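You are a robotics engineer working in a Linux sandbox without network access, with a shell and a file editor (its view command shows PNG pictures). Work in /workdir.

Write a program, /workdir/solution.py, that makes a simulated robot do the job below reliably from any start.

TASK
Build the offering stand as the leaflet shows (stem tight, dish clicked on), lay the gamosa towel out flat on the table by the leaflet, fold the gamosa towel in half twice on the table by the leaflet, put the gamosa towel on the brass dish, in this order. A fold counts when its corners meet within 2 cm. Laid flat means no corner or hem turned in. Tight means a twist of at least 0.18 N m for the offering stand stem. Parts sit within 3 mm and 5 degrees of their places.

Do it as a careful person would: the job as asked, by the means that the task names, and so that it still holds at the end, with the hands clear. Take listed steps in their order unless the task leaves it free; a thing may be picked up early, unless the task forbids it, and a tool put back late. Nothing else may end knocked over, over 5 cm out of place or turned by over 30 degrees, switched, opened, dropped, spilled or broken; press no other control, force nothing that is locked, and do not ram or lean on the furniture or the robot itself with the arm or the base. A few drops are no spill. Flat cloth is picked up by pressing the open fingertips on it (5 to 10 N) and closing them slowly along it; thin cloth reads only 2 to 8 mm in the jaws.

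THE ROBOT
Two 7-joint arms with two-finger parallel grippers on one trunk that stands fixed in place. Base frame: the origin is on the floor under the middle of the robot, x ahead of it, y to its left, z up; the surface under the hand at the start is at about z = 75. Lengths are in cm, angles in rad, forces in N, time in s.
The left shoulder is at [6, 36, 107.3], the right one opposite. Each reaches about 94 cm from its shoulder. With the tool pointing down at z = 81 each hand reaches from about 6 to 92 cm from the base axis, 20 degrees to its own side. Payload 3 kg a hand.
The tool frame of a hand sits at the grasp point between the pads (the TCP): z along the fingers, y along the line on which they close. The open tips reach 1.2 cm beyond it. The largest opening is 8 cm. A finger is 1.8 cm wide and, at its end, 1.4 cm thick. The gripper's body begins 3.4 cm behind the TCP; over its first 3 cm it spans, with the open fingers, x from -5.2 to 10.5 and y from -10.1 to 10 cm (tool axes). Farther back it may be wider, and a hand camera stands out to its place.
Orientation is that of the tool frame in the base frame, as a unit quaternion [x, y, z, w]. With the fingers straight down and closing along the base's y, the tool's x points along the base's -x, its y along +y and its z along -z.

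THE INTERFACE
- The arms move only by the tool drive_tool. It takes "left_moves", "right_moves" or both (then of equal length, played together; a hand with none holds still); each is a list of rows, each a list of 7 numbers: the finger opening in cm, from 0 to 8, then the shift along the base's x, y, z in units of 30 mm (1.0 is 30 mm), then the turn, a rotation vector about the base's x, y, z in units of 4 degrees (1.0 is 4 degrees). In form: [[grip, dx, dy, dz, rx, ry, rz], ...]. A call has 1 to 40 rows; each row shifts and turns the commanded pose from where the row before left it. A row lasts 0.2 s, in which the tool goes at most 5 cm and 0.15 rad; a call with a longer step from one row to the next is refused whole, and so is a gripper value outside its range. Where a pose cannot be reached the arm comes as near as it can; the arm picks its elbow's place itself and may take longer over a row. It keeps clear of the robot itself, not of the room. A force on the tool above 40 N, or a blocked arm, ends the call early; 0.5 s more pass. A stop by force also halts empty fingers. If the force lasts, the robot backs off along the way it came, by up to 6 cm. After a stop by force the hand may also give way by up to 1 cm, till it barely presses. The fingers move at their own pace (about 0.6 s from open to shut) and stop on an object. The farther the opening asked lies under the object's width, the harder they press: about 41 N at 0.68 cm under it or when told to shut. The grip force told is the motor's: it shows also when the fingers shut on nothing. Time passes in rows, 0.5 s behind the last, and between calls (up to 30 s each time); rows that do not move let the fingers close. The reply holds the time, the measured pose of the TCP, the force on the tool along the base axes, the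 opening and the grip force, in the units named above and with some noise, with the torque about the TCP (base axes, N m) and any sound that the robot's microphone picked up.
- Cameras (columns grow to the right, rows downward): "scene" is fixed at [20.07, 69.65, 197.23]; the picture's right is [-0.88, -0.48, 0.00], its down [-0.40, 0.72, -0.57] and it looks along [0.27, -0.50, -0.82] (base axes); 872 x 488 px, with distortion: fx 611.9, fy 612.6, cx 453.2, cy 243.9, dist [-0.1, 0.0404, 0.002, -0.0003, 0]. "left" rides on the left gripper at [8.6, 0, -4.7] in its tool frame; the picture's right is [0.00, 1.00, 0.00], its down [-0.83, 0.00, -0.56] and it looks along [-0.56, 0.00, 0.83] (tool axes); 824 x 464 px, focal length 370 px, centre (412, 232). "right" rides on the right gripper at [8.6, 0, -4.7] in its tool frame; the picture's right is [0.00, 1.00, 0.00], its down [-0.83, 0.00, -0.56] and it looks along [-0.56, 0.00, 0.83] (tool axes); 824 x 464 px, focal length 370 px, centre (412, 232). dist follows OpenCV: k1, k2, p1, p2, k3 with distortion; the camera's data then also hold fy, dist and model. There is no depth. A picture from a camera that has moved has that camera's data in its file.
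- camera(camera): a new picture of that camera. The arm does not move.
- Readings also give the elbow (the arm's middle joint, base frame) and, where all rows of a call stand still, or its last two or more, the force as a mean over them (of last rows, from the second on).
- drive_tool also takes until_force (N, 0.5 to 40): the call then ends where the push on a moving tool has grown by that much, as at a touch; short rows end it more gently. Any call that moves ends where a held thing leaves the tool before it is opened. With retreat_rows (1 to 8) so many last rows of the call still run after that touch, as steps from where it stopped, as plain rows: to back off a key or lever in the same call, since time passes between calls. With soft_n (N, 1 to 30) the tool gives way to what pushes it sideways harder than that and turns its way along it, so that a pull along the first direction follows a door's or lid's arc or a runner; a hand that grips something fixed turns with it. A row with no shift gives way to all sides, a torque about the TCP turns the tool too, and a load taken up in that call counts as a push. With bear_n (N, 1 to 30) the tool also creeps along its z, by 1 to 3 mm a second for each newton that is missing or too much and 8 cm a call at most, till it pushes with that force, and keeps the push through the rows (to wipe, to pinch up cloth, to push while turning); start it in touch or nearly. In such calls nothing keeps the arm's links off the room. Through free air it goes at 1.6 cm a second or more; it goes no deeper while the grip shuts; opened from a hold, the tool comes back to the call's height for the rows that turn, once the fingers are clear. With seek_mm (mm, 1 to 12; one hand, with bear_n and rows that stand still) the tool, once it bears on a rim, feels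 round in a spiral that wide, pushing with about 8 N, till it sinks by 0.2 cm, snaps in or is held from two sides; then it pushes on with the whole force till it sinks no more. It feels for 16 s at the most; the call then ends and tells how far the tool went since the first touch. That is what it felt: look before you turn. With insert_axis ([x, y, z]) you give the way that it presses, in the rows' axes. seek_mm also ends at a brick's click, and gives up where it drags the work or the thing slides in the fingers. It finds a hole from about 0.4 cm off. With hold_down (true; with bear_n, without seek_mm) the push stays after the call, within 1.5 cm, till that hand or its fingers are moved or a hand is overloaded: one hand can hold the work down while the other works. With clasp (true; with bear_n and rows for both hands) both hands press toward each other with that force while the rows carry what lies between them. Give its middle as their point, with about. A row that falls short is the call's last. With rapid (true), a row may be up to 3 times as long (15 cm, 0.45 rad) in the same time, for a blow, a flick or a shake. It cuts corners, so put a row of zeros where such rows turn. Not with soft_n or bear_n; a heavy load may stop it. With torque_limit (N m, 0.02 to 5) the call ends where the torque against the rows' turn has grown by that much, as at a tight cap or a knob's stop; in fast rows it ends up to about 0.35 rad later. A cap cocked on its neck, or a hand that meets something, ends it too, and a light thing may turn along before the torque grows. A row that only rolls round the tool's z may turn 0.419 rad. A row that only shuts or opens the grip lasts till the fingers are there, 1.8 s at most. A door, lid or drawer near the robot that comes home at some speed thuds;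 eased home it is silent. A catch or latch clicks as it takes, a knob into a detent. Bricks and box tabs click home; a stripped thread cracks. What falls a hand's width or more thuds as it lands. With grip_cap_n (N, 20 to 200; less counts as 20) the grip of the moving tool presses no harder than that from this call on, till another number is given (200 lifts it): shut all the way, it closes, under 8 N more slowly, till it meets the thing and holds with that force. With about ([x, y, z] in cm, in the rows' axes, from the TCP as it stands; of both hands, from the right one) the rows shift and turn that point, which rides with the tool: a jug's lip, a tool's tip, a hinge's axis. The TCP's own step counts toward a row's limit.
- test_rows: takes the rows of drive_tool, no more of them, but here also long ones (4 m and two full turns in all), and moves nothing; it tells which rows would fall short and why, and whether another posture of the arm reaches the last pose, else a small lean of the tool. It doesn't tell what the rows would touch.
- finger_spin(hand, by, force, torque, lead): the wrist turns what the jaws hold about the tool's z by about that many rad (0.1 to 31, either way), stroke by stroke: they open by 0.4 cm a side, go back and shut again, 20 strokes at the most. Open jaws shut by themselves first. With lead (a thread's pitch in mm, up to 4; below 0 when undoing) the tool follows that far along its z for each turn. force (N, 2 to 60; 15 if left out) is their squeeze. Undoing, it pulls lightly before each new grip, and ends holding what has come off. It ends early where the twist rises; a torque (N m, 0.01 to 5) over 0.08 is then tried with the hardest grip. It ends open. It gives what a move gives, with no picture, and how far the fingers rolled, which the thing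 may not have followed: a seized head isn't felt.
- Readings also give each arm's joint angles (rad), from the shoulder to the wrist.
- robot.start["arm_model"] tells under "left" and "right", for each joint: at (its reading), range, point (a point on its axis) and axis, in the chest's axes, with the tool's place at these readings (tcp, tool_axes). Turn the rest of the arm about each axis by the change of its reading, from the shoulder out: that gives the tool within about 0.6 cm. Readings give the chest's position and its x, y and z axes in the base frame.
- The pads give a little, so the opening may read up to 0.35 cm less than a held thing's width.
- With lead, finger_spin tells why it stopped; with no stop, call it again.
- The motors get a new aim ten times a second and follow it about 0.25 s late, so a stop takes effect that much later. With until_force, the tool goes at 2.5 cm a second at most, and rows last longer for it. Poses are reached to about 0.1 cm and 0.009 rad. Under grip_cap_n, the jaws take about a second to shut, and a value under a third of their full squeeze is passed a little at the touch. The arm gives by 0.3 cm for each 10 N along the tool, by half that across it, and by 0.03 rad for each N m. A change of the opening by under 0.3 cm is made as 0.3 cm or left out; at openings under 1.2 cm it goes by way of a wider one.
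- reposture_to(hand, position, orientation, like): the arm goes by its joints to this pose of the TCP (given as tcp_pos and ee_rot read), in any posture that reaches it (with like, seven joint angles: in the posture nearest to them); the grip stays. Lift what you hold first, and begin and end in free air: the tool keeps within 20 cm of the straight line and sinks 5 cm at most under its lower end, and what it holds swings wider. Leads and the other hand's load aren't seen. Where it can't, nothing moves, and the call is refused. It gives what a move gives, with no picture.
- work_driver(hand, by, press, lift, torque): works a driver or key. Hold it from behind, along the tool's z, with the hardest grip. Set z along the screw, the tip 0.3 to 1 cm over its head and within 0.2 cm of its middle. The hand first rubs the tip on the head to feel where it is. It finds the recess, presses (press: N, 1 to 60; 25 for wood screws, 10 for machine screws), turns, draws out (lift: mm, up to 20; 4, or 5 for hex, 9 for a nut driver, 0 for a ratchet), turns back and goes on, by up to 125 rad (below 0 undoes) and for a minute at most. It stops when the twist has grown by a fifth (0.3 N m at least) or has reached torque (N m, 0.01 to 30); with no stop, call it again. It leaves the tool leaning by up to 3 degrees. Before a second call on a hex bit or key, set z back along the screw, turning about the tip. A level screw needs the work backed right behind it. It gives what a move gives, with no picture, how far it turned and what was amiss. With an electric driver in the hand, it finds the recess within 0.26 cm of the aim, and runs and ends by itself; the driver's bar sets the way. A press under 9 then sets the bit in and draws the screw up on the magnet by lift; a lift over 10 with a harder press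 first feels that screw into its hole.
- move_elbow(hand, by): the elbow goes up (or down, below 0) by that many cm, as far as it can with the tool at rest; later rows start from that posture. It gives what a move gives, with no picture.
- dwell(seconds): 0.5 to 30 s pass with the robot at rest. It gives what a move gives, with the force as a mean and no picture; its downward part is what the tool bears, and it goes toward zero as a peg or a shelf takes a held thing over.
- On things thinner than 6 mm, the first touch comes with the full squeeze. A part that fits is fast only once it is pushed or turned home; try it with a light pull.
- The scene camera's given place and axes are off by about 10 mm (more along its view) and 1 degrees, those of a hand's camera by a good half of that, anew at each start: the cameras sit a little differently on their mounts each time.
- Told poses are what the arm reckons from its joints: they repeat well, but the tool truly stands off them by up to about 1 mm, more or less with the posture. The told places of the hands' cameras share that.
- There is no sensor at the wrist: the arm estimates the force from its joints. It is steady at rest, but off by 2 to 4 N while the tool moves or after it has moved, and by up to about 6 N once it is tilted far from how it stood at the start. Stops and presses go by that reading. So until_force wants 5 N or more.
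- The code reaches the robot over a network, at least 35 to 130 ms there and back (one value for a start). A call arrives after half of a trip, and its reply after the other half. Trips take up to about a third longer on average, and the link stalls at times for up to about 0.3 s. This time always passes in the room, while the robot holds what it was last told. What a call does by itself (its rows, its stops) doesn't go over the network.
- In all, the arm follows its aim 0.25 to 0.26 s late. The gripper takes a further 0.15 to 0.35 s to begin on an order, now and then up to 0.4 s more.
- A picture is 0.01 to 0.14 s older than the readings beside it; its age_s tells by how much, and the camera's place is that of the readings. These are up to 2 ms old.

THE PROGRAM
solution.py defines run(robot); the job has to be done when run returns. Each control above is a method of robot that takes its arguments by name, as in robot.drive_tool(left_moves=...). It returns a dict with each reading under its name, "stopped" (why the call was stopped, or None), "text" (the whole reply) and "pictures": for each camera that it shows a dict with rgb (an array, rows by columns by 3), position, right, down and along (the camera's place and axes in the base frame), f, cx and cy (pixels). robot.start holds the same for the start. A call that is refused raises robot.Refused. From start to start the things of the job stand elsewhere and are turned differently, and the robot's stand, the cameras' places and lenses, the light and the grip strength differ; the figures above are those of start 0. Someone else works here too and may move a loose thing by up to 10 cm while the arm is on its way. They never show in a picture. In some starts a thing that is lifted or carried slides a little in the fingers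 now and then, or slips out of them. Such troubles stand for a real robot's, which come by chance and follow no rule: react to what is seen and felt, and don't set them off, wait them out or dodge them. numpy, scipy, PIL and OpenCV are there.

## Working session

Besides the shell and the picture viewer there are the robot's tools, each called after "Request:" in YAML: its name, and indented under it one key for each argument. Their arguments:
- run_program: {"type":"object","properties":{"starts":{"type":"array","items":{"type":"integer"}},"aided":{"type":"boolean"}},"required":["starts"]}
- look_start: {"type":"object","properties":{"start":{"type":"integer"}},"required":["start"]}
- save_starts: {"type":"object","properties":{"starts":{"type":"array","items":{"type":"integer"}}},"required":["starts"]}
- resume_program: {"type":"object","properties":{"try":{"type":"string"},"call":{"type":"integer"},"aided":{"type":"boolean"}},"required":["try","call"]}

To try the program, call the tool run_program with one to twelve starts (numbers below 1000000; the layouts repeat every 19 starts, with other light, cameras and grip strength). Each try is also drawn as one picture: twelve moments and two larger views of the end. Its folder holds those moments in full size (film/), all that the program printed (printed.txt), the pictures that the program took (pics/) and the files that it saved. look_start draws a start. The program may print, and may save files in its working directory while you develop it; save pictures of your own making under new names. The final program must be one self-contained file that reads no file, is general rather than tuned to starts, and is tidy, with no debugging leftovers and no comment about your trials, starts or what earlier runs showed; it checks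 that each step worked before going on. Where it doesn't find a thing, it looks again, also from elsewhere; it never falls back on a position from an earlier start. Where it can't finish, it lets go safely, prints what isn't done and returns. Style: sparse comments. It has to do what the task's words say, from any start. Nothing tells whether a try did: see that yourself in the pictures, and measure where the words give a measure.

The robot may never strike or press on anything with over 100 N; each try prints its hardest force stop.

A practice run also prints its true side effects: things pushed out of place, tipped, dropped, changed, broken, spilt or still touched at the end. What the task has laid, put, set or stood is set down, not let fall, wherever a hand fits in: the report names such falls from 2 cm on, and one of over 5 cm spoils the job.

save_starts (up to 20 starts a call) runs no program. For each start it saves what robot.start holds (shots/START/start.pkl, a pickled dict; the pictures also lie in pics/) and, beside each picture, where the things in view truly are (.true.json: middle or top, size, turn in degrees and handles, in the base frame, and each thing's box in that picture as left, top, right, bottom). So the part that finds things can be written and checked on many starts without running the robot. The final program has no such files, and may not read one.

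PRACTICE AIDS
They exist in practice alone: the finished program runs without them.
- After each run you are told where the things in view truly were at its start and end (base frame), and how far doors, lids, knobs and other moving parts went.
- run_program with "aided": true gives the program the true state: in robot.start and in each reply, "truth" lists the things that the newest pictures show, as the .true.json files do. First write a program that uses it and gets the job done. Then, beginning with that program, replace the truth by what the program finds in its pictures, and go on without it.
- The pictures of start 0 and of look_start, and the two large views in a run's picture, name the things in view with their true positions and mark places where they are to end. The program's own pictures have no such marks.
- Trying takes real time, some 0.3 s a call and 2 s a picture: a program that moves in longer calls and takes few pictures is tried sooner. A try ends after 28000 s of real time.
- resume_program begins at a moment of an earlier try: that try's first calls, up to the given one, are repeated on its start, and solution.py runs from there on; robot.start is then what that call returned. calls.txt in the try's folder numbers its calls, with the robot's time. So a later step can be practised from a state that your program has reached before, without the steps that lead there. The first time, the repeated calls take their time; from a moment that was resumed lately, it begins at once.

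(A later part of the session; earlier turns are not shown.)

Request:
run_program:
  starts: [190,191,192,194,195,197,198,199,203,205,206,179]
  aided: true

```text
start 190: the program ran to its end; ended at 918 s after 527 calls; force stops 0; side effects: xo towel is still touched; picture: runs/132_start190/film.png
truly, at the start (base frame, cm): offering stand foot middle [77.1, -29.2, 80.3], turned -91.0 degrees; petal ring middle [59.9, -17.0, 75.6], turned -21.0 degrees; silver collar middle [61.4, -27.8, 76.0], turned -9.0 degrees; offering stand stem middle [60.2, -37.5, 77.4], turned -160.0 degrees; brass dish middle [74.0, -4.0, 76.7], turned -90.0 degrees; gamosa towel middle [67.5, 26.8, 76.9], its own corners [[61.2, 30.7, 76.1], [61.1, 17.8, 78.3], [70.0, 12.1, 76.1], [73.4, 31.9, 75.1]], 28% lying open; table by the leaflet top [74.5, 0.0, 75.0], turned -90.0 degrees; brass dish top [74.0, -4.0, 76.5], turned -90.0 degrees
truly, at the end (base frame, cm): offering stand foot middle [77.5, -28.9, 80.3], turned -89.0 degrees; brass dish middle [77.5, -28.9, 91.7], turned -89.0 degrees; gamosa towel middle [88.4, 19.4, 98.4], its own corners [[85.7, 43.0, 96.9], [90.8, 6.6, 85.6], [84.5, -3.3, 100.5], [89.0, 27.7, 89.3]], 17% lying open; table by the leaflet top [74.5, 0.0, 75.0], turned -90.0 degrees; offering stand leaflet middle [100.0, 0.0, 88.3], turned -90.0 degrees; jar lid middle [115.0, 0.0, 86.1], turned 102.0 degrees
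Could not put the silver collar on the rod: the silver collar has moved.

  !call 110 it slipped out of the fingers [('r', [8.0, -35.9, 83.4], 0.0)] []
Could not put the stem on the rod: it slipped out of the fingers.

  !call 138 it slipped out of the fingers [('r', [8.0, -36.0, 83.3], 0.0)] []
Could not put the stem on the rod: it slipped out of the fingers.
STATE 278 {'dish': [25.53, -28.85]} real 477 cpu 22 drive_ 172/373s camera 58/50s repost 5/12s test_r 43/16s robot 421 <> <18.2,11.9R0.6> ot18,12L <17.8,12.3R0.4 9.4,17.2L0.4> p0.30 <19.6,5.6R0.9 19.9,14.8L0.8> p0.23 TO <25.9,5.2R0.8 11.3,13.7L0.8> curl11.4,13.4:1.0 <11.5,21.9R0.3> curl11.2,13.5:1.0 p0.27 span36.1/0.34/0.38 
 W342 08 lay 21.6,-3.8,75.2 26.9,34.3,75.1 2.9,37.6,76.1 2.5,-2.5,75.1 0.84 76.9  <2.3,-2.6L0.9> ot3,-3L <2.6,-2.5L0.9 3.8,6.4R0.3> curl2.9,-2.2:1.0 p0.30 SHUF <13.1,-4.4L0.9 12.7,41.9L0.6> ot14,-4L <12.5,41.8L0.7> p0.15 <9.8,-2.5L0.6> p0.15 span40.0/0.15/0.15 
 W399 12 lay 19.9,37.6,75.6 8.2,-0.7,75.2 23.3,8.3,76.1 12.4,42.3,75.2 0.55 77.4  <23.6,7.8R0.9 20.0,37.8L0.9 12.2,42.7L0.8> ot8,-1R <23.1,8.1R0.9> curl22.9,7.6:1.0 p0.27 <> p0.23 TO <13.0,14.0L0.8> curl13.0,14.0:1.0 <13.4,22.2R0.3> curl13.1,14.0:1.0 p0.23 span34.8/0.27/0.23 
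 W464 17 lay 21.6,-3.1,75.2 21.0,35.9,75.1 2.3,36.9,76.3 2.0,-2.5,75.4 0.85 77.3  <2.0,-2.7L1.0> ot2,-3L <2.2,-2.5L0.9 3.6,6.4R0.3> curl2.1,-2.2:1.0 p0.23 SHUF <> <> ot20,-3L <> p0.23 <8.8,11.2L0.9> curl8.8,11.6:1.0 <8.8,11.2L0.9 6.1,19.4R0.3> curl8.8,11.6:1.0 p0.27 span39.6/0.23/0.27 CAP

END real 1442 cpu 34 drive_ 381/1267s camera 82/72s repost 9/20s test_r 46/17s dwell 9/29s robot 918

start 191: the program ran to its end; ended at 880 s after 476 calls; force stops 1, the hardest at 40 N; side effects: none; picture: runs/132_start191/film.png
truly, at the start (base frame, cm): offering stand foot middle [70.2, -34.2, 80.3], turned -90.0 degrees; petal ring middle [55.2, -24.2, 75.6], turned 9.0 degrees; silver collar middle [54.6, -32.8, 76.0], turned -16.0 degrees; offering stand stem middle [54.6, -42.1, 77.4], turned -167.0 degrees; brass dish middle [69.0, -9.0, 76.7], turned -90.0 degrees; gamosa towel middle [62.5, 21.8, 76.9], its own corners [[56.2, 25.7, 76.1], [56.1, 12.8, 78.3], [65.0, 7.1, 76.1], [68.4, 26.9, 75.1]], 28% lying open; table by the leaflet top [69.5, -5.0, 75.0], turned -90.0 degrees; brass dish top [69.0, -9.0, 76.5], turned -90.0 degrees
truly, at the end (base frame, cm): offering stand foot middle [71.1, -33.7, 80.3], turned -108.0 degrees; brass dish middle [71.1, -33.7, 91.8], turned -120.0 degrees; gamosa towel middle [66.4, 21.2, 75.8], its own corners [[60.0, 6.9, 75.1], [56.2, 26.5, 77.9], [53.5, 31.3, 75.6], [79.5, 3.0, 75.9]], 50% lying open; table by the leaflet top [69.5, -5.0, 75.0], turned -90.0 degrees; brass dish top [71.1, -33.7, 91.5], turned -120.0 degrees
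STATE 194 {'dish': [23.69, -29.18]} real 339 cpu 10 drive_ 140/283s camera 36/31s repost 2/5s test_r 16/4s robot 306 <17.7,11.4R0.8> ot18,12R <17.5,12.0R0.5 8.8,16.8L0.4> p0.31 <> p0.36 TO <10.8,16.4L0.9> curl10.8,16.3:1.0 <10.8,16.4L0.9 14.4,24.3R0.3> curl10.9,16.1:1.0 p0.19 span34.8/0.41/0.19 
 W261 05 lay 25.5,-3.4,76.7 25.2,36.3,75.1 3.4,37.8,77.5 2.3,-1.1,75.1 0.86 77.8  <2.0,-1.3L0.9 26.2,-3.9R0.7> ot26,-4R <> 
  !call 270 the arm met something [('l', [4.7, 36.6, 76.2], 2.35)] []
p0.24 <2.4,-1.0L0.8 2.5,7.2R0.3> curl2.7,-0.4:1.0 p0.29 span35.7/0.24/0.29 
 W298 08 lay 29.8,-5.9,75.2 31.8,35.8,75.1 5.4,37.1,75.7 3.4,-4.0,75.1 0.99 75.7  <29.8,-6.1R1.0 31.7,36.0L0.9 3.5,-4.3L0.9 5.1,37.3R0.9> b0.25 b0.17 b-0.05 b0.27 p0.22/0.26 
 W325 10 fold_across 29.2,4.4,75.3 27.8,5.0,75.4 1.4,6.4,75.1 2.6,5.0,75.1 0.52 77.8  PAIRS 1.5 1.8 tc2.8,5.1@89:1.0 out29.1,4.4 top29.1,4.5 chk1.0 out1.6,5.2 top2.8,5.2 chk1.2 tc-2.6,5.1@60:1.0 
 W335 10 draw_out 20.3,-8.2,75.3 19.3,-7.1,75.4 -3.2,6.9,74.6 -2.8,5.1,74.8 0.52 77.8  PAIRS 1.5 1.9 c0.26 l0.41 A[ 1.7 -2.5] D[ 0.2 -3.2] out5.0,1.6 top5.5,2.3 tc6.4,1.5@90:1.0 chk1.4 
 W374 13 packet 4.9,1.9,75.1 5.7,2.5,75.3 4.5,3.1,75.4 6.2,1.5,75.5 0.26 78.3  SPREAD 2.3/2.3 tc-3.5,6.0@29:1.0 
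 W384 13 draw_out -3.6,7.4,73.8 -2.8,7.1,74.4 -2.9,8.5,75.3 -3.6,6.2,75.3 0.27 78.2  SPREAD 2.4/2.4 c0.43 tc23.2,-38.6@120:1.0 out21.5,-39.7 top23.1,-38.6 chk2.0 Starting over with the towel: the corners on the dish are 2.0 cm apart.
<> <> p0.26 
 W419 16 drop_off 21.6,14.6,76.9 18.8,-4.0,75.6 -0.8,4.9,75.5 14.5,6.9,77.6 0.3 81.5  SHUF <19.0,-4.3R1.0 -0.7,4.6L1.0> ot19,-4R <18.6,-4.0R0.9 21.6,4.9L0.3 15.0,4.9L0.3> curl18.5,-3.8:1.0 p0.26 <19.5,4.1R0.9> p0.00 TO <19.7,4.0R0.8> p0.22 TO <> Could not lay the towel flat: no second corner showed.

 W468 19 drop_off 12.5,11.4,75.1 8.7,31.0,77.9 6.0,35.8,75.6 32.0,7.5,75.9 0.5 79.1  <> <5.8,36.1R0.5> ot6,36R CAP

END real 1440 cpu 23 drive_ 350/1279s camera 69/66s repost 14/37s test_r 33/10s dwell 6/17s move_e 4/5s robot 879

start 192: the program crashed; ended at 799 s after 421 calls; force stops 0; side effects: xo towel is still touched; picture: runs/132_start192/film.png
truly, at the start (base frame, cm): offering stand foot middle [65.0, -30.5, 80.3], turned -90.0 degrees; petal ring middle [48.4, -17.5, 75.6], turned 8.0 degrees; silver collar middle [50.0, -28.0, 76.0], turned 5.0 degrees; offering stand stem middle [49.0, -37.3, 77.4], turned -170.0 degrees; brass dish middle [64.0, -4.0, 76.7], turned -90.0 degrees; gamosa towel middle [57.5, 26.8, 76.9], its own corners [[51.2, 30.7, 76.1], [51.1, 17.8, 78.3], [60.0, 12.1, 76.1], [63.4, 31.9, 75.1]], 28% lying open; table by the leaflet top [64.5, 0.0, 75.0], turned -90.0 degrees; brass dish top [64.0, -4.0, 76.5], turned -90.0 degrees
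truly, at the end (base frame, cm): offering stand foot middle [66.8, -29.7, 80.3], turned -97.0 degrees; petal ring middle [66.7, -29.8, 82.0], turned -3.0 degrees; silver collar middle [66.7, -29.7, 83.6], turned -2.0 degrees; brass dish middle [66.8, -29.7, 91.8], turned -128.0 degrees; gamosa towel middle [60.6, 39.3, 85.5], its own corners [[54.4, 42.5, 85.1], [57.4, 41.7, 85.1], [53.2, 39.4, 95.0], [53.3, 43.8, 88.5]], 13% lying open; table by the leaflet top [64.5, 0.0, 75.0], turned -90.0 degrees; brass dish top [66.8, -29.7, 91.5], turned -128.0 degrees; offering stand leaflet middle [90.0, 0.0, 88.3], turned -90.0 degrees
.6 3.1,-2.7,75.1 1.0 75.6  <3.1,-3.0L0.9 4.2,38.3R0.9 29.5,-4.3R0.9 30.6,37.5L0.8> b-0.15 b0.06 b0.15 b0.35 p0.26/0.26 
 W309 08 fold_across 28.9,4.5,75.1 26.9,5.1,75.1 0.5,7.8,75.1 2.3,5.4,75.2 0.52 77.7  PAIRS 2.1 3.0 tc2.5,5.5@88:1.0 out28.7,4.7 top28.7,4.7 chk0.8 out1.3,5.6 top2.4,5.6 chk1.3 tc-2.9,5.6@60:1.0 
 W319 08 draw_out 20.0,-7.7,75.1 18.5,-6.3,75.1 -3.6,8.5,74.8 -3.1,5.6,74.9 0.53 77.7  PAIRS 2.1 2.9 c0.26 l0.26 A[ 1.7 -2.6] D[-0.5 -3.4] out3.9,1.1 top5.9,1.1 tc5.7,0.6@88:1.0 chk2.0 
 W355 10 packet 4.5,1.0,75.8 6.4,1.0,75.6 3.3,2.9,75.3 5.5,0.5,75.7 0.27 77.3  SPREAD 3.6/3.6 Starting over with the towel: the corners of the second fold are 2.0 cm apart.
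<> <4.8,0.2L0.4> ot6,0L p0.46 SHUF <> <10.1,26.9L0.4> ot23,16L <11.2,26.6L0.4> p0.66 SHUF <> <> ot16,14L 
  !call 396 it slipped out of the fingers [('l', [15.9, 17.8, 78.6], 0.0)] []
p0.00 p0.46 SHUF <> <13.7,16.1R0.5> ot14,16R <13.4,16.6R0.4> p0.40 <> 
END real 1208 cpu 22 drive_ 302/1062s camera 66/59s repost 9/23s test_r 32/7s dwell 8/23s move_e 4/3s robot 798
Traceback (most recent call last):
  File "solution.py", line 1914, in run
    try: _run(robot)
         ~~~~^^^^^^^
  File "solution.py", line 1817, in run
    Towel(rig, stand.dish.place).serve()
    ~~~~~~~~~~~~~~~~~~~~~~~~~~~~~~~~~~^^
  File "solution.py", line 1803, in serve
    return self.offer(self.fold_along(self.fold_across(*self.spread())))
                                                        ~~~~~~~~~~~^^
  File "solution.py", line 1582, in spread
    relaid = self.unfurl(sheet, corners, attempt, afresh)
  File "solution.py", line 1546, in unfurl
    second = self.second_corner(rad((0, 30, -30)[attempt % 3]))
  File "solution.py", line 1409, in second_corner
    self.turn_out(sheet)
    ~~~~~~~~~~~~~^^^^^^^
  File "solution.py", line 1857, in g
    r = f(*a, **k)
  File "solution.py", line 1384, in turn_out
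    end = sheet.cloth[abs(away - away.max() + 3.5) < 0.5].mean(0)
                                 ~~~~~~~~^^
ValueError: zero-size array to reduction operation maximum which has no identity

start 194: the program ran to its end; ended at 930 s after 506 calls; force stops 0; side effects: xo towel is still touched; picture: runs/132_start194/film.png
truly, at the start (base frame, cm): offering stand foot middle [60.0, -35.5, 80.3], turned -90.0 degrees; petal ring middle [46.0, -24.7, 75.6], turned 20.0 degrees; silver collar middle [44.3, -33.3, 76.0], turned 2.0 degrees; offering stand stem middle [42.0, -42.9, 77.4], turned -153.0 degrees; brass dish middle [59.0, -9.0, 76.7], turned -90.0 degrees; gamosa towel middle [52.5, 21.8, 76.9], its own corners [[46.3, 25.7, 76.1], [46.1, 12.8, 78.3], [55.0, 7.0, 76.1], [58.4, 26.8, 75.1]], 28% lying open; table by the leaflet top [59.5, -5.0, 75.0], turned -90.0 degrees; brass dish top [59.0, -9.0, 76.5], turned -90.0 degrees; offering stand leaflet middle [85.0, -5.0, 88.3], turned -90.0 degrees
truly, at the end (base frame, cm): offering stand foot middle [60.4, -35.1, 80.3], turned -98.0 degrees; petal ring middle [60.4, -35.0, 82.0], turned 14.0 degrees; silver collar middle [60.4, -35.1, 83.6], turned -4.0 degrees; offering stand stem middle [60.4, -35.1, 87.9], turned -139.0 degrees; brass dish middle [60.4, -35.1, 91.7], turned -141.0 degrees; gamosa towel middle [58.7, -34.4, 92.6], its own corners [[59.5, -43.8, 96.3], [61.0, -42.8, 97.3], [60.7, -42.9, 97.0], [60.3, -42.5, 96.8]], 24% lying open; table by the leaflet top [59.5, -5.0, 75.0], turned -90.0 degrees; brass dish top [60.4, -35.1, 91.5], turned -141.0 degrees
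Could not put the silver collar on the rod: the silver collar was not between the fingers.
STATE 214 {'dish': [22.91, -30.65]} real 332 cpu 13 drive_ 144/264s camera 43/34s repost 3/8s test_r 24/8s robot 326 <17.3,11.6R0.9> ot18,12R <17.6,11.8R0.4 8.9,16.9L0.4> p0.25 <> p0.25 TO <13.3,13.3L0.9 21.5,5.3L0.8> curl13.1,13.6:1.0 <13.4,13.2L0.9 22.1,5.2L0.8 15.9,22.9R0.3 14.1,22.0R0.3> curl13.3,13.5:1.0 p0.00 <12.4,14.2L0.9 20.2,6.4L0.5 13.4,22.3R0.3> curl12.9,14.3:1.0 p0.25 span34.2/0.25/0.25 
 W289 07 lay 29.6,-3.6,75.1 29.4,36.6,75.1 4.6,39.1,75.7 3.2,-1.6,75.1 0.99 75.7  <4.5,39.2R0.9 3.1,-1.8L0.9 29.3,-3.5R0.8> ot29,-4R <4.8,38.8R0.9 3.6,30.7L0.3> curl4.8,38.8:1.0 p0.32 <3.1,-1.0L0.9 4.5,8.4R0.3> curl2.8,-0.7:1.0 p0.00 <2.6,-1.1L1.0 4.1,7.8R0.3> curl2.5,-0.7:1.0 p0.40 span34.9/0.32/0.22 
 W332 09 lay 29.8,-3.7,75.1 28.1,36.4,75.1 3.1,37.5,75.6 3.1,-3.1,75.1 0.98 75.7  <3.0,37.8R1.0 3.0,-2.9L0.9 29.7,-3.5R0.9 29.3,37.5L0.6> b-0.25 b-0.05 b0.10 b0.58 UNB29,37 <3.0,37.7R0.9 3.0,-3.0L0.9 29.5,-3.7R0.8> ot29,-4R <29.5,-3.8R0.9 30.8,5.0L0.3> curl29.5,-3.7:1.0 p0.25 <> p0.68 TO <11.5,15.7L0.6> curl11.1,15.0:1.0 <11.7,15.5L0.6 12.4,23.1R0.3> curl11.0,15.0:1.0 p0.18 span35.3/0.25/0.18 
 W414 15 lay 3.8,39.1,75.2 1.6,-2.3,75.1 28.0,-4.1,76.0 30.4,37.1,75.1 0.99 76.0  <27.8,-4.5R1.0 3.8,39.0R0.9 30.1,36.9L0.9 1.4,-2.5L0.9> b-0.18 b0.21 b-0.23 b-0.01 p0.25/0.29 
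 W443 17 fold_across 0.8,8.7,75.1 2.2,8.2,75.1 28.5,4.4,75.7 27.3,4.7,75.3 0.51 77.8  PAIRS 1.3 1.5 tc2.2,7.8@82:1.0 out28.2,4.4 top28.0,4.4 chk0.5 out0.7,8.4 top2.2,8.2 chk1.5 tc-2.6,7.9@60:1.0 
 W453 17 draw_out -3.5,9.2,74.0 -2.3,8.2,74.6 20.4,-5.2,75.8 19.4,-4.5,75.3 0.52 77.8  PAIRS 1.3 1.7 c0.29 l0.36 A[ 1.6 -2.3] D[ 1.  -3.1] out4.1,1.5 top4.7,2.4 tc5.5,1.5@87:1.0 chk1.4 
 W489 19 packet 3.2,2.4,75.5 5.5,1.6,75.7 4.5,1.6,75.1 4.8,2.3,75.7 0.27 78.8  SPREAD 2.4/2.4 tc-3.3,5.5@30:1.0 
 W497 20 draw_out -3.4,8.0,74.3 -2.9,5.6,74.8 -3.2,6.4,73.7 -2.7,6.6,74.6 0.28 78.7  SPREAD 2.5/2.5 c0.43 CAP

END real 1457 cpu 22 drive_ 374/1306s camera 74/65s repost 11/24s test_r 36/10s dwell 7/20s move_e 4/5s robot 929

start 195: the program crashed; ended at 736 s after 421 calls; force stops 0; side effects: xo towel is still touched; picture: runs/132_start195/film.png
truly, at the start (base frame, cm): offering stand foot middle [61.0, -39.9, 80.3], turned -91.0 degrees; petal ring middle [43.5, -27.0, 75.6], turned 20.0 degrees; silver collar middle [43.2, -37.3, 76.0], turned -3.0 degrees; offering stand stem middle [45.6, -47.0, 77.5], turned -105.0 degrees; brass dish middle [59.0, -14.0, 76.7], turned -90.0 degrees; gamosa towel middle [52.5, 16.8, 76.9], its own corners [[46.2, 20.7, 76.1], [46.1, 7.8, 78.3], [55.0, 2.1, 76.1], [58.4, 21.9, 75.1]], 28% lying open; table by the leaflet top [59.5, -10.0, 75.0], turned -90.0 degrees; brass dish top [59.0, -14.0, 76.5], turned -90.0 degrees; offering stand leaflet middle [85.0, -10.0, 88.3], turned -90.0 degrees
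truly, at the end (base frame, cm): offering stand foot middle [61.1, -39.8, 80.3], turned -84.0 degrees; brass dish middle [61.1, -39.8, 91.7], turned -123.0 degrees; gamosa towel middle [54.7, 27.4, 82.5], its own corners [[49.6, 28.6, 96.0], [50.1, 27.9, 94.5], [54.1, 22.1, 75.3], [49.3, 23.8, 76.9]], 17% lying open; table by the leaflet top [59.5, -10.0, 75.0], turned -90.0 degrees; brass dish top [61.1, -39.8, 91.5], turned -123.0 degrees; offering stand leaflet middle [85.0, -10.0, 88.3], turned -90.0 degrees
t4.4,1.0 top4.9,1.0 tc5.1,0.7@87:1.0 chk0.8 
 W371 12 packet 4.2,0.9,75.1 4.6,1.0,75.3 4.0,0.9,75.5 5.1,0.7,75.7 0.27 77.1  SPREAD 1.1/1.1 
  !call 377 a pose was out of reach [('l', [12.2, 2.3, 92.2], 8.0)] ['left hand out of reach, approached as far as the arm can: row 12 (row 12: joint 1 at its end (1 is at the shoulder); short by 0.4 cm and 0.035 rad)']

  !call 382 a pose was out of reach [('l', [12.2, 2.4, 92.5], 8.0)] ['left hand out of reach, approached as far as the arm can: row 1 (row 1: joint 1 at its end (1 is at the shoulder); short by 0.4 cm and 0.035 rad)']

  !call 387 a pose was out of reach [('l', [12.2, 2.5, 92.6], 8.0)] ['left hand out of reach, approached as far as the arm can: row 1 (row 1: joint 1 at its end (1 is at the shoulder); short by 0.4 cm and 0.035 rad)']
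Starting over with the towel: a pose was out of reach.
<> <> ot-4,5L p0.31 SHUF <7.7,28.8R0.7> ot25,24L <8.7,27.8R0.3> p0.37 <> 
END real 1156 cpu 21 drive_ 299/1007s camera 63/58s repost 9/23s test_r 32/11s dwell 6/20s move_e 12/11s robot 736
Traceback (most recent call last):
  File "solution.py", line 1914, in run
    try: _run(robot)
         ~~~~^^^^^^^
  File "solution.py", line 1817, in run
    Towel(rig, stand.dish.place).serve()
    ~~~~~~~~~~~~~~~~~~~~~~~~~~~~~~~~~~^^
  File "solution.py", line 1803, in serve
    return self.offer(self.fold_along(self.fold_across(*self.spread())))
                                                        ~~~~~~~~~~~^^
  File "solution.py", line 1582, in spread
    relaid = self.unfurl(sheet, corners, attempt, afresh)
  File "solution.py", line 1546, in unfurl
    second = self.second_corner(rad((0, 30, -30)[attempt % 3]))
  File "solution.py", line 1409, in second_corner
    self.turn_out(sheet)
    ~~~~~~~~~~~~~^^^^^^^
  File "solution.py", line 1857, in g
    r = f(*a, **k)
  File "solution.py", line 1384, in turn_out
    end = sheet.cloth[abs(away - away.max() + 3.5) < 0.5].mean(0)
                                 ~~~~~~~~^^
ValueError: zero-size array to reduction operation maximum which has no identity

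start 197: the program crashed; ended at 808 s after 465 calls; force stops 0; side effects: xo towel is still touched; picture: runs/132_start197/film.png
truly, at the start (base frame, cm): offering stand foot middle [54.1, -35.2, 80.3], turned -89.0 degrees; petal ring middle [42.4, -23.0, 75.6], turned 6.0 degrees; silver collar middle [40.3, -33.6, 76.0], turned 2.0 degrees; offering stand stem middle [36.5, -42.3, 77.4], turned -161.0 degrees; brass dish middle [54.0, -9.0, 76.7], turned -90.0 degrees; gamosa towel middle [47.5, 21.8, 76.9], its own corners [[41.3, 25.7, 76.1], [41.1, 12.8, 78.3], [50.0, 7.0, 76.1], [53.4, 26.8, 75.1]], 28% lying open; table by the leaflet top [54.5, -5.0, 75.0], turned -90.0 degrees; brass dish top [54.0, -9.0, 76.5], turned -90.0 degrees; offering stand leaflet middle [80.0, -5.0, 88.3], turned -90.0 degrees; jar lid middle [95.0, -5.0, 86.1], turned 102.0 degrees; jar lid middle [106.0, 1.0, 81.1], turned 81.0 degrees
truly, at the end (base frame, cm): brass dish middle [53.5, -36.4, 91.8], turned -124.0 degrees; gamosa towel middle [51.7, 31.8, 82.9], its own corners [[59.2, 23.8, 75.1], [53.1, 23.5, 75.1], [50.1, 34.7, 77.3], [46.9, 30.0, 78.9]], 12% lying open; table by the leaflet top [54.5, -5.0, 75.0], turned -90.0 degrees; offering stand leaflet middle [80.0, -5.0, 88.3], turned -90.0 degrees
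('l', [26.6, -4.3, 98.0], 0.28), ('r', [6.4, -4.9, 98.0], 0.24)] ['left hand out of reach, approached as far as the arm can: row 35 (row 35: joint 1 at its end (1 is at the shoulder); short by 0.8 cm and 0.0 rad)']

  !call 431 a pose was out of reach [('l', [26.6, -4.4, 98.0], 0.28), ('r', [6.4, -5.0, 98.0], 0.24)] ['left hand out of reach, approached as far as the arm can: row 1 (row 1: joint 1 at its end (1 is at the shoulder); short by 0.7 cm and 0.0 rad)']

  !call 436 a pose was out of reach [('l', [26.7, -4.4, 98.1], 0.28), ('r', [6.3, -5.0, 98.0], 0.24)] ['left hand out of reach, approached as far as the arm can: row 1 (row 1: joint 1 at its end (1 is at the shoulder); short by 0.6 cm and 0.0 rad)']
Starting over with the towel: a pose was out of reach.

 W439 15 drop_off 0.7,0.6,75.1 2.1,-0.8,75.1 28.3,-2.5,76.0 25.8,-0.2,75.1 0.31 77.6  PAIRS 2.0 3.5 <> <28.4,-3.2R0.4> ot29,-3R <28.1,-2.5R0.4> p0.24 <> 
END real 1231 cpu 21 drive_ 333/1067s camera 70/64s repost 10/25s test_r 37/8s dwell 5/14s move_e 10/26s robot 808
Traceback (most recent call last):
  File "solution.py", line 1914, in run
    try: _run(robot)
         ~~~~^^^^^^^
  File "solution.py", line 1817, in run
    Towel(rig, stand.dish.place).serve()
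    ~~~~~~~~~~~~~~~~~~~~~~~~~~~~~~~~~~^^
  File "solution.py", line 1803, in serve
    return self.offer(self.fold_along(self.fold_across(*self.spread())))
                                                        ~~~~~~~~~~~^^
  File "solution.py", line 1582, in spread
    relaid = self.unfurl(sheet, corners, attempt, afresh)
  File "solution.py", line 1546, in unfurl
    second = self.second_corner(rad((0, 30, -30)[attempt % 3]))
  File "solution.py", line 1409, in second_corner
    self.turn_out(sheet)
    ~~~~~~~~~~~~~^^^^^^^
  File "solution.py", line 1857, in g
    r = f(*a, **k)
  File "solution.py", line 1384, in turn_out
    end = sheet.cloth[abs(away - away.max() + 3.5) < 0.5].mean(0)
                                 ~~~~~~~~^^
ValueError: zero-size array to reduction operation maximum which has no identity

start 198: the program ran to its end; ended at 869 s after 469 calls; force stops 0; side effects: xo towel is still touched; picture: runs/132_start198/film.png
truly, at the start (base frame, cm): offering stand foot middle [53.9, -29.9, 80.3], turned -87.0 degrees; petal ring middle [39.5, -19.8, 75.6], turned 3.0 degrees; silver collar middle [40.3, -27.2, 76.0], turned -9.0 degrees; offering stand stem middle [39.0, -37.1, 77.4], turned -150.0 degrees; brass dish middle [54.0, -4.0, 76.7], turned -90.0 degrees; gamosa towel middle [47.5, 26.8, 76.9], its own corners [[41.3, 30.7, 76.1], [41.1, 17.8, 78.3], [50.0, 12.0, 76.1], [53.4, 31.8, 75.1]], 28% lying open; table by the leaflet top [54.5, 0.0, 75.0], turned -90.0 degrees; brass dish top [54.0, -4.0, 76.5], turned -90.0 degrees; offering stand leaflet middle [80.0, 0.0, 88.3], turned -90.0 degrees; jar lid middle [95.0, 0.0, 86.1], turned 102.0 degrees
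truly, at the end (base frame, cm): brass dish middle [53.9, -30.4, 91.7], turned -140.0 degrees; gamosa towel middle [49.6, -3.8, 101.4], its own corners [[44.5, -4.9, 78.9], [45.3, -0.8, 101.4], [44.3, -4.0, 123.2], [53.4, -2.4, 86.0]], 10% lying open; table by the leaflet top [54.5, 0.0, 75.0], turned -90.0 degrees; brass dish top [53.9, -30.4, 91.5], turned -140.0 degrees
STATE 186 {'dish': [21.38, -30.46]} real 331 cpu 10 drive_ 132/277s camera 36/30s repost 2/5s test_r 16/5s robot 278 <17.5,12.0R0.9> ot18,12R <17.8,12.4R0.5 9.1,17.2L0.4> p0.29 <16.2,3.5R0.9> p0.29 TO <27.1,4.2R1.0 11.0,16.8L0.8> curl10.7,16.1:1.0 <11.1,16.5L0.8 15.1,24.8R0.3> curl10.7,16.2:1.0 p0.25 span35.0/0.23/0.32 
 W258 06 lay 29.5,-4.7,75.1 29.3,37.0,75.2 2.8,36.8,75.3 3.1,-3.5,76.1 1.0 76.1  <29.6,-5.0R1.0 2.9,36.9R0.9 29.6,37.2L0.9 3.1,-4.1L0.9> b0.08 b0.04 b0.17 b0.27 p0.23/0.27 
 W285 07 fold_across 28.2,4.6,75.1 26.7,5.0,75.1 0.5,8.6,75.3 2.1,8.3,76.5 0.51 78.0  PAIRS 1.6 2.0 tc2.1,8.0@82:1.0 out28.2,4.5 top28.1,4.5 chk0.7 out1.2,8.1 top2.1,8.0 chk0.9 tc-3.2,8.2@32:1.0 
 W297 08 draw_out 10.9,-14.0,75.1 10.4,-12.7,75.1 -3.7,9.8,74.5 -3.1,8.5,75.9 0.52 78.0  PAIRS 1.4 2.0 c0.27 l0.36 A[ 1.5 -2.1] D[ 1.1 -2.9] out4.2,2.5 top5.7,2.7 tc6.5,2.0@88:1.0 chk2.3 
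 W335 10 packet 4.6,2.3,75.1 5.5,3.0,75.3 4.1,2.8,75.5 6.7,2.0,76.4 0.28 78.7  SPREAD 2.7/2.9 Starting over with the towel: the corners of the second fold are 2.3 cm apart.
<6.7,1.4L0.6> ot5,2L p0.21 SHUF <27.5,28.1L1.0 11.0,30.9L0.9 11.8,4.9R0.7> ot12,5R <11.9,5.6R0.8 14.4,7.2R0.3> p0.21 <14.5,8.8L0.9> p0.34 TO <23.0,7.4L0.8 17.9,13.4R0.7> p0.23 TO <> Could not lay the towel flat: no second corner showed.

 W403 16 drop_off 23.9,11.5,75.5 15.4,44.1,72.2 10.3,31.2,75.1 18.5,19.1,75.1 0.33 80.0  <> <> ot21,15R p0.19 <20.1,14.5L0.8> <20.2,14.3L0.9> p0.19 span33.0/0.21/0.19 
 W456 19 lay -0.5,40.0,75.4 3.8,1.0,75.3 27.6,2.8,75.8 4.2,20.5,75.3 0.65 78.0  <28.1,2.7R1.0> ot28,3R <27.4,2.7R0.9> curl27.1,2.6:1.0 p0.29 CAP

END real 1441 cpu 22 drive_ 351/1293s camera 65/58s repost 11/26s test_r 29/10s dwell 9/24s move_e 4/4s robot 869

start 199: the program ran to its end; ended at 894 s after 497 calls; force stops 2, the hardest at 40 N; side effects: xo towel is still touched; picture: runs/132_start199/film.png
truly, at the start (base frame, cm): offering stand foot middle [50.0, -35.5, 80.3], turned -90.0 degrees; petal ring middle [35.0, -22.3, 75.6], turned 8.0 degrees; silver collar middle [35.6, -31.8, 76.0], turned -3.0 degrees; offering stand stem middle [31.3, -43.0, 77.4], turned -171.0 degrees; brass dish middle [49.0, -9.0, 76.7], turned -90.0 degrees; gamosa towel middle [42.5, 21.8, 76.9], its own corners [[36.2, 25.7, 76.1], [36.1, 12.8, 78.3], [45.0, 7.1, 76.1], [48.4, 26.8, 75.1]], 28% lying open; table by the leaflet top [49.5, -5.0, 75.0], turned -90.0 degrees; brass dish top [49.0, -9.0, 76.5], turned -90.0 degrees; offering stand leaflet middle [75.0, -5.0, 88.3], turned -90.0 degrees
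truly, at the end (base frame, cm): brass dish middle [50.2, -35.2, 91.7], turned -105.0 degrees; gamosa towel middle [47.5, 12.2, 75.1], its own corners [[61.0, -8.3, 75.1], [56.7, 30.9, 75.1], [33.1, 32.1, 75.5], [34.5, -8.4, 75.1]], 99% lying open; table by the leaflet top [49.5, -5.0, 75.0], turned -90.0 degrees; brass dish top [50.2, -35.2, 91.5], turned -105.0 degrees; offering stand leaflet middle [75.0, -5.0, 88.3], turned -90.0 degrees; chair middle [63.0, 45.1, 45.9], turned -4.0 degrees
STATE 197 {'dish': [22.6, -30.23]} real 317 cpu 10 drive_ 131/254s camera 36/32s repost 2/5s test_r 28/10s robot 282 <17.3,12.1R0.8> ot18,12R <17.4,12.3R0.5 9.0,17.3L0.4> p0.30 <15.8,2.7R1.0> p0.35 TO <10.4,14.6L0.9> curl10.6,14.6:1.0 <10.4,14.7L0.9 12.2,23.0R0.3> curl10.4,14.8:1.0 p0.00 <9.8,15.3L1.0 11.9,23.1R0.3> curl9.9,15.2:1.0 p0.21 span35.0/0.31/0.21 
 W279 07 lay 29.9,-4.2,75.1 30.0,34.1,77.7 6.6,37.4,75.2 6.7,-3.2,75.1 0.92 77.7  <6.8,-3.2L1.0 6.8,37.5R1.0> ot7,-3L <7.0,37.2R0.9 6.4,28.9L0.3> curl7.4,37.3:1.0 p0.29 <6.6,-2.6L0.9 7.6,7.1R0.3> curl6.6,-2.5:1.0 p0.20 span35.4/0.31/0.20 
 W315 09 lay 30.4,-3.2,75.1 28.5,34.6,75.8 6.1,37.7,75.3 7.1,-3.2,75.1 0.93 76.1  <5.9,37.9R1.0 7.0,-3.2L1.0> ot7,-3L <6.5,37.5R0.9 7.4,28.6L0.3> curl7.1,37.9:1.0 
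  !call 324 the arm met something [('l', [9.1, 35.2, 76.5], 0.28)] []
p0.28 <> p0.25 TO <10.2,11.6L0.9> curl10.2,11.7:1.0 <10.2,11.4L0.9 11.3,20.1R0.3> curl10.2,11.5:1.0 p0.00 <9.4,11.7L1.0 10.4,20.1R0.3> curl9.6,11.8:1.0 p0.21 span35.2/0.28/0.21 
 W386 13 lay 33.8,-3.4,75.1 29.9,35.8,77.9 6.3,37.9,75.6 7.0,-2.6,75.1 0.98 77.9  <33.9,-3.4R1.0 6.3,38.0R1.0 7.0,-2.6L1.0> ot34,-3R <6.7,37.8R0.8 6.3,29.7L0.3> curl7.1,37.7:1.0 
  !call 394 the arm met something [('l', [9.3, 35.5, 76.4], 3.14)] []
p0.00 <6.7,37.8R0.9 6.3,29.7L0.3> curl7.1,37.5:1.0 p0.25 <6.8,-1.6L0.9 6.4,7.0R0.3> curl6.9,-1.8:1.0 p0.30 span34.9/0.25/0.32 
 W430 16 lay 33.8,-3.2,75.1 30.6,36.5,78.0 6.2,37.7,75.6 7.0,-2.7,75.1 0.98 78.0  <33.7,-3.4R1.0 6.1,37.9R1.0 7.0,-2.8L0.9> ot33,-3R <6.6,37.6R0.9 6.2,29.3L0.3> curl7.2,37.6:1.0 p0.29 <> p0.26 TO <20.7,6.6L1.0 16.2,14.0L0.7> curl20.9,6.3:0.9 <20.8,6.6L1.0 16.3,14.2L0.6 18.5,22.9R0.3> curl20.8,6.4:0.9 p0.22 span35.6/0.29/0.22 CAP

END real 1447 cpu 22 drive_ 386/1315s camera 64/58s repost 7/13s test_r 32/11s dwell 8/23s robot 893

start 203: the program ran to its end; ended at 668 s after 391 calls; force stops 0; side effects: none; picture: runs/132_start203/film.png
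truly, at the start (base frame, cm): offering stand foot middle [61.3, -19.3, 80.3], turned -89.0 degrees; petal ring middle [42.3, -7.1, 75.6], turned 2.0 degrees; silver collar middle [42.7, -18.5, 76.0], turned -10.0 degrees; offering stand stem middle [44.0, -27.7, 77.4], turned -175.0 degrees; brass dish middle [59.0, 6.0, 76.7], turned -90.0 degrees; gamosa towel middle [52.5, 36.8, 76.9], its own corners [[46.2, 40.7, 76.1], [46.1, 27.8, 78.3], [54.9, 22.1, 76.1], [58.3, 41.9, 75.1]], 28% lying open; table by the leaflet top [59.5, 10.0, 75.0], turned -90.0 degrees; brass dish top [59.0, 6.0, 76.5], turned -90.0 degrees; offering stand leaflet middle [85.0, 10.0, 88.3], turned -90.0 degrees
truly, at the end (base frame, cm): offering stand foot middle [61.7, -18.7, 80.3], turned -108.0 degrees; brass dish middle [61.7, -18.7, 91.8], turned -135.0 degrees; gamosa towel middle [60.9, -17.8, 92.0], its own corners [[59.6, -29.3, 91.7], [59.2, -29.0, 91.8], [59.1, -29.3, 91.9], [60.2, -29.4, 92.1]], 26% lying open; table by the leaflet top [59.5, 10.0, 75.0], turned -90.0 degrees; brass dish top [61.7, -18.7, 91.5], turned -135.0 degrees
Could not put the silver collar on the rod: the silver collar has moved.
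STATE 215 {'dish': [24.1, -28.62]} real 365 cpu 13 drive_ 145/295s camera 43/36s repost 3/8s test_r 24/7s robot 328 <17.4,12.2R1.0> ot18,12R <17.5,12.6R0.4 8.8,17.5L0.4> p0.24 <> p0.41 TO <11.9,16.1L0.9> curl12.0,16.0:1.0 <12.0,15.9L0.9 14.0,24.3R0.3> curl12.0,16.1:1.0 p0.00 <15.2,24.2R0.3> curl11.6,16.4:1.0 p0.20 span34.9/0.27/0.20 
 W290 07 lay 27.9,-3.6,75.1 28.5,37.5,75.1 2.9,37.9,75.7 2.1,-2.5,75.3 0.97 76.6  <27.9,-3.8R1.0 1.9,-2.5L1.0 28.7,37.5L1.0 3.0,38.5R0.7> b0.01 b-0.03 b0.42 b0.34 p0.27/0.27 
 W317 09 fold_across 29.3,4.9,75.2 28.7,5.0,75.1 2.3,5.7,75.1 2.9,5.1,75.2 0.52 76.6  PAIRS 0.6 0.9 tc3.1,5.2@89:1.0 out29.3,4.9 top29.2,4.9 chk0.4 out2.3,5.3 top3.0,5.3 chk0.8 tc-3.0,5.4@60:1.0 
 W327 09 draw_out 20.0,-7.5,75.2 19.6,-7.1,75.1 -3.1,6.2,74.0 -3.1,5.2,75.1 0.52 76.6  PAIRS 0.6 1.5 c0.27 l0.44 A[ 1.6 -2.4] D[ 2.2 -2.4] out3.9,2.0 top4.6,2.1 tc4.9,1.4@88:1.0 chk1.2 
 W363 12 packet 4.4,2.1,75.1 4.5,2.5,75.3 3.9,2.0,75.4 4.7,1.4,75.4 0.27 77.2  SPREAD 1.1/1.1 tc-3.5,6.0@29:1.0 
 W371 12 draw_out -3.0,6.6,74.4 -2.7,6.8,74.8 -3.4,7.0,74.9 -3.6,6.0,75.0 0.27 77.2  SPREAD 1.2/1.2 c0.44 tc22.5,-39.0@115:1.0 out21.8,-39.6 top22.5,-39.1 chk0.9 
 W385 14 offer 22.1,-39.3,91.7 21.7,-39.0,91.8 21.6,-39.3,91.9 22.7,-39.4,92.1 0.26 93.8  SPREAD 1.1/1.1 
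END real 1077 cpu 18 drive_ 275/947s camera 64/56s repost 10/24s test_r 34/9s dwell 4/11s move_e 4/6s robot 668

start 205: the program ran to its end; ended at 334 s after 288 calls; force stops 0; side effects: none; picture: runs/132_start205/film.png
truly, at the start (base frame, cm): offering stand foot middle [50.0, -35.5, 80.3], turned -90.0 degrees; petal ring middle [35.3, -23.1, 75.6], turned 12.0 degrees; silver collar middle [33.9, -32.6, 76.0], turned -20.0 degrees; offering stand stem middle [34.8, -41.8, 77.4], turned -164.0 degrees; brass dish middle [49.0, -9.0, 76.7], turned -90.0 degrees; gamosa towel middle [42.5, 21.8, 76.9], its own corners [[36.2, 25.7, 76.1], [36.1, 12.8, 78.3], [45.0, 7.1, 76.1], [48.4, 26.8, 75.1]], 28% lying open; table by the leaflet top [49.5, -5.0, 75.0], turned -90.0 degrees; brass dish top [49.0, -9.0, 76.5], turned -90.0 degrees; offering stand leaflet middle [75.0, -5.0, 88.3], turned -90.0 degrees
truly, at the end (base frame, cm): offering stand foot middle [49.5, -35.1, 80.3], turned -90.0 degrees; petal ring middle [49.5, -35.1, 82.0], turned 11.0 degrees; silver collar middle [49.5, -35.0, 83.6], turned -20.0 degrees; offering stand stem middle [33.5, -41.0, 78.3], turned -92.0 degrees; brass dish middle [49.0, -9.0, 76.7], turned -90.0 degrees; gamosa towel middle [42.5, 21.8, 76.9], its own corners [[36.2, 25.7, 76.1], [36.1, 12.8, 78.3], [45.0, 7.1, 76.1], [48.4, 26.8, 75.1]], 28% lying open; table by the leaflet top [49.5, -5.0, 75.0], turned -90.0 degrees; brass dish top [49.0, -9.0, 76.5], turned -90.0 degrees
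'r', [6.1, -36.3, 81.9], 7.21)] ["right hand out of reach, approached as far as the arm can: row 2 (row 2: the arm would meet the robot's body; short by 0.5 cm and 0.0 rad)"]
Could not put the stem on the rod: a pose was out of reach.

  !call 188 a pose was out of reach [('r', [6.1, -36.3, 82.2], 7.21)] ["right hand out of reach, approached as far as the arm can: row 5 (row 5: the arm would meet the robot's body; short by 0.5 cm and 0.0 rad)"]

  !call 193 a pose was out of reach [('r', [6.1, -36.3, 82.2], 7.21)] ["right hand out of reach, approached as far as the arm can: row 2 (row 2: the arm would meet the robot's body; short by 0.5 cm and 0.0 rad)"]

  !call 198 a pose was out of reach [('r', [6.1, -36.3, 82.2], 7.21)] ["right hand out of reach, approached as far as the arm can: row 2 (row 2: the arm would meet the robot's body; short by 0.5 cm and 0.0 rad)"]
Could not put the stem on the rod: a pose was out of reach.

  !call 222 a pose was out of reach [('r', [6.1, -36.1, 82.1], 7.21)] ["right hand out of reach, approached as far as the arm can: row 5 (row 5: the arm would meet the robot's body; short by 0.5 cm and 0.0 rad)"]

  !call 227 a pose was out of reach [('r', [6.1, -36.1, 82.0], 7.21)] ["right hand out of reach, approached as far as the arm can: row 3 (row 3: the arm would meet the robot's body; short by 0.5 cm and 0.0 rad)"]

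  !call 232 a pose was out of reach [('r', [6.1, -36.1, 82.0], 7.21)] ["right hand out of reach, approached as far as the arm can: row 3 (row 3: the arm would meet the robot's body; short by 0.5 cm and 0.0 rad)"]
Could not put the stem on the rod: a pose was out of reach.

  !call 256 a pose was out of reach [('r', [6.1, -36.2, 82.4], 7.21)] ["right hand out of reach, approached as far as the arm can: row 5 (row 5: the arm would meet the robot's body; short by 0.4 cm and 0.0 rad)"]

  !call 261 a pose was out of reach [('r', [6.1, -36.2, 82.4], 7.21)] ["right hand out of reach, approached as far as the arm can: row 3 (row 3: the arm would meet the robot's body; short by 0.4 cm and 0.0 rad)"]

  !call 266 a pose was out of reach [('r', [6.1, -36.2, 82.4], 7.21)] ["right hand out of reach, approached as far as the arm can: row 3 (row 3: the arm would meet the robot's body; short by 0.4 cm and 0.0 rad)"]
Could not put the stem on the rod: a pose was out of reach.
Not done: put the stem on the rod, and what follows it.

END real 369 cpu 23 drive_ 123/213s camera 55/43s repost 10/19s test_r 52/20s move_e 48/44s robot 334

start 206: the program ran to its end; ended at 749 s after 440 calls; force stops 1, the hardest at 40 N; side effects: none; picture: runs/132_start206/film.png
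truly, at the start (base frame, cm): offering stand foot middle [60.4, -29.3, 80.3], turned -91.0 degrees; petal ring middle [44.4, -16.3, 75.6], turned 20.0 degrees; silver collar middle [46.2, -27.7, 76.0], turned 2.0 degrees; offering stand stem middle [45.3, -37.3, 77.4], turned -168.0 degrees; brass dish middle [59.0, -4.0, 76.7], turned -90.0 degrees; gamosa towel middle [52.5, 26.8, 76.9], its own corners [[46.2, 30.7, 76.1], [46.1, 17.8, 78.3], [55.0, 12.1, 76.1], [58.4, 31.9, 75.1]], 28% lying open; table by the leaflet top [59.5, 0.0, 75.0], turned -90.0 degrees; brass dish top [59.0, -4.0, 76.5], turned -90.0 degrees
truly, at the end (base frame, cm): offering stand foot middle [59.3, -30.7, 80.3], turned -96.0 degrees; brass dish middle [59.3, -30.7, 91.8], turned -140.0 degrees; gamosa towel middle [58.0, -30.2, 92.0], its own corners [[57.0, -41.9, 91.7], [56.1, -41.5, 91.7], [57.0, -42.1, 91.9], [58.1, -41.8, 92.4]], 27% lying open; table by the leaflet top [59.5, 0.0, 75.0], turned -90.0 degrees; brass dish top [59.3, -30.7, 91.5], turned -140.0 degrees
Could not put the silver collar on the rod: it did not go onto the rod.
STATE 268 {'dish': [21.86, -30.57]} real 474 cpu 15 drive_ 186/399s camera 50/41s repost 3/7s test_r 29/9s robot 386 <17.5,12.1R1.0> ot18,12R <17.7,12.5R0.5 9.2,17.2L0.4> p0.26 <> p0.26 TO <26.2,4.2R0.9 12.5,15.3L0.8> curl12.7,15.2:1.0 <12.8,15.4L0.8 14.3,23.6R0.3> curl12.7,15.5:1.0 p0.29 span33.7/0.26/0.35 
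 W339 09 lay 29.3,-4.4,75.1 29.9,37.1,75.1 3.3,37.9,75.3 2.6,-3.0,75.1 1.0 75.5  <30.1,37.4L1.0 29.1,-4.6R1.0 3.2,38.0R1.0 2.8,-3.1L0.9> b-0.04 b0.03 b0.29 b0.27 p0.23/0.22 
 W366 11 fold_across 27.6,4.4,75.2 27.0,5.0,75.1 0.6,7.9,75.1 1.1,7.7,75.4 0.51 77.1  PAIRS 0.6 0.9 tc1.4,7.7@83:1.0 out27.6,4.4 top27.4,4.4 chk1.0 out0.7,7.7 top1.4,7.6 chk0.7 tc-2.8,7.9@60:1.0 
 W376 11 draw_out 19.9,-5.4,75.2 19.6,-4.6,75.1 -3.3,8.3,73.9 -3.2,8.0,74.6 0.51 77.1  PAIRS 0.8 0.9 c0.27 
  !call 389 the arm met something [('l', [8.4, 22.1, 76.6], 1.16)] []
l0.30 A[ 2.  -2.5] D[ 2.1 -2.4] out4.2,-0.2 top4.6,0.3 tc5.4,-0.9@92:1.0 chk1.4 
 W412 14 packet 4.3,-0.3,75.1 4.1,0.3,75.2 4.3,-0.6,75.2 5.1,-0.9,75.7 0.27 76.6  SPREAD 1.6/1.6 tc-3.5,6.0@29:1.0 
 W420 14 draw_out -3.5,7.1,74.3 -3.0,7.5,74.6 -3.7,7.0,74.6 -3.7,6.1,75.0 0.27 76.5  SPREAD 1.6/1.6 c0.43 tc20.6,-41.5@119:1.0 out19.3,-42.3 top20.6,-41.5 chk1.5 
 W434 16 offer 19.5,-41.9,91.7 18.6,-41.5,91.7 19.5,-42.1,91.9 20.6,-41.8,92.4 0.27 93.4  SPREAD 2.0/2.1 
END real 1196 cpu 20 drive_ 313/1062s camera 70/61s repost 10/24s test_r 39/11s dwell 4/11s move_e 4/5s robot 749

start 179: the program ran to its end; ended at 916 s after 491 calls; force stops 0; side effects: xo towel is still touched; picture: runs/132_start179/film.png
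truly, at the start (base frame, cm): offering stand foot middle [53.9, -29.9, 80.3], turned -87.0 degrees; petal ring middle [39.5, -19.8, 75.6], turned 3.0 degrees; silver collar middle [40.3, -27.2, 76.0], turned -9.0 degrees; offering stand stem middle [39.0, -37.1, 77.4], turned -150.0 degrees; brass dish middle [54.0, -4.0, 76.7], turned -90.0 degrees; gamosa towel middle [47.5, 26.8, 76.9], its own corners [[41.3, 30.7, 76.1], [41.1, 17.8, 78.3], [50.0, 12.0, 76.1], [53.4, 31.8, 75.1]], 28% lying open; table by the leaflet top [54.5, 0.0, 75.0], turned -90.0 degrees; brass dish top [54.0, -4.0, 76.5], turned -90.0 degrees; offering stand leaflet middle [80.0, 0.0, 88.3], turned -90.0 degrees
truly, at the end (base frame, cm): offering stand foot middle [54.6, -28.7, 80.3], turned -118.0 degrees; brass dish middle [54.6, -28.7, 91.8], turned -141.0 degrees; gamosa towel middle [46.2, 3.9, 75.3], its own corners [[29.9, 7.8, 74.7], [29.8, 5.2, 75.6], [49.2, -13.1, 76.0], [48.3, -11.4, 75.7]], 53% lying open; table by the leaflet top [54.5, 0.0, 75.0], turned -90.0 degrees; brass dish top [54.6, -28.7, 91.5], turned -141.0 degrees; offering stand leaflet middle [80.0, 0.0, 88.3], turned -90.0 degrees
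STATE 194 {'dish': [22.09, -28.57]} real 348 cpu 10 drive_ 140/291s camera 36/33s repost 2/5s test_r 16/5s robot 310 <17.4,11.9R0.9> ot18,12R <17.6,12.5R0.5 8.9,17.4L0.4> p0.30 <17.8,4.3R0.9 24.0,11.0L0.9> p0.23 TO <9.4,15.9L0.8 29.7,5.9R0.8> curl9.3,15.9:1.0 <9.5,15.8L0.8 11.0,24.1R0.3> curl9.4,15.7:1.0 p0.20 span35.0/0.30/0.20 
 W261 07 lay 29.7,-3.5,75.5 29.1,38.0,75.1 2.6,37.9,75.3 3.1,-2.8,75.4 1.0 75.7  <29.6,-3.6R1.0 2.6,38.0R1.0 2.9,-3.0L0.9 29.1,38.0L0.9> b-0.09 b0.05 b-0.06 b0.27 p0.23/0.23 
 W289 08 fold_across 29.1,4.4,75.5 27.1,5.5,75.1 0.5,8.5,75.1 2.5,5.5,75.3 0.53 77.4  PAIRS 2.3 3.6 tc2.6,5.7@88:1.0 out29.1,4.5 top29.0,4.5 chk0.8 out2.4,5.6 top2.7,5.6 chk1.0 tc-3.2,5.6@46:1.0 
 W300 08 draw_out 16.0,-12.9,75.5 15.1,-10.7,75.1 -2.8,9.2,74.7 -3.2,5.7,74.5 0.53 77.4  PAIRS 2.4 3.5 c0.26 l0.46 A[ 1.6 -2.4] D[-1.3 -3.7] out4.6,1.6 top5.9,2.2 tc6.2,2.2@84:1.0 chk1.7 
 W336 11 packet 4.1,1.3,75.1 5.9,1.8,75.5 4.1,5.2,75.8 5.9,2.2,75.7 0.27 78.6  SPREAD 3.9/4.0 tc-3.4,5.8@30:1.0 
 W345 11 draw_out -4.2,6.8,72.2 -3.3,5.5,73.7 -2.1,9.0,75.2 -3.4,5.8,74.7 0.27 78.2  SPREAD 3.7/4.3 c0.43 tc20.7,-38.7@114:1.0 out19.5,-40.8 top20.7,-38.7 chk2.4 Starting over with the towel: the corners on the dish are 2.4 cm apart.
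<> <> p0.26 
 W379 14 drop_off 24.8,-3.0,75.2 20.7,-15.1,75.1 10.3,-25.4,75.1 14.7,7.3,76.4 0.44 79.0  SHUF <24.4,-3.2R0.8> ot8,-14L <24.4,-2.9R0.7> p0.36 <22.7,16.6R0.8 7.2,21.8R0.7> p0.30 TO <10.5,18.9L0.9> curl10.5,18.9:1.0 <10.5,18.9L0.9 11.7,27.3R0.3> curl10.4,19.0:1.0 p0.20 span34.6/0.26/0.20 
 W456 19 lay 2.6,37.5,75.5 3.3,-3.4,75.6 29.9,-3.6,75.9 29.1,37.2,75.1 0.99 75.9  <2.7,37.5R1.0 30.1,-4.1R0.9 3.3,-3.6L0.9 29.0,37.4L0.9> b-0.20 b-0.08 b0.02 b-0.02 p0.23/0.26 
 W484 20 fold_across 1.2,7.1,75.1 3.0,5.1,75.8 29.5,4.7,76.0 27.7,5.4,75.7 0.53 76.9  PAIRS 2.0 2.8 tc3.0,5.1@89:1.0 out29.5,4.4 top29.4,4.6 chk0.8 out1.5,5.1 top3.0,5.1 chk1.6 CAP

END real 1445 cpu 20 drive_ 364/1291s camera 68/66s repost 13/29s test_r 33/10s dwell 7/18s move_e 6/6s robot 915
```

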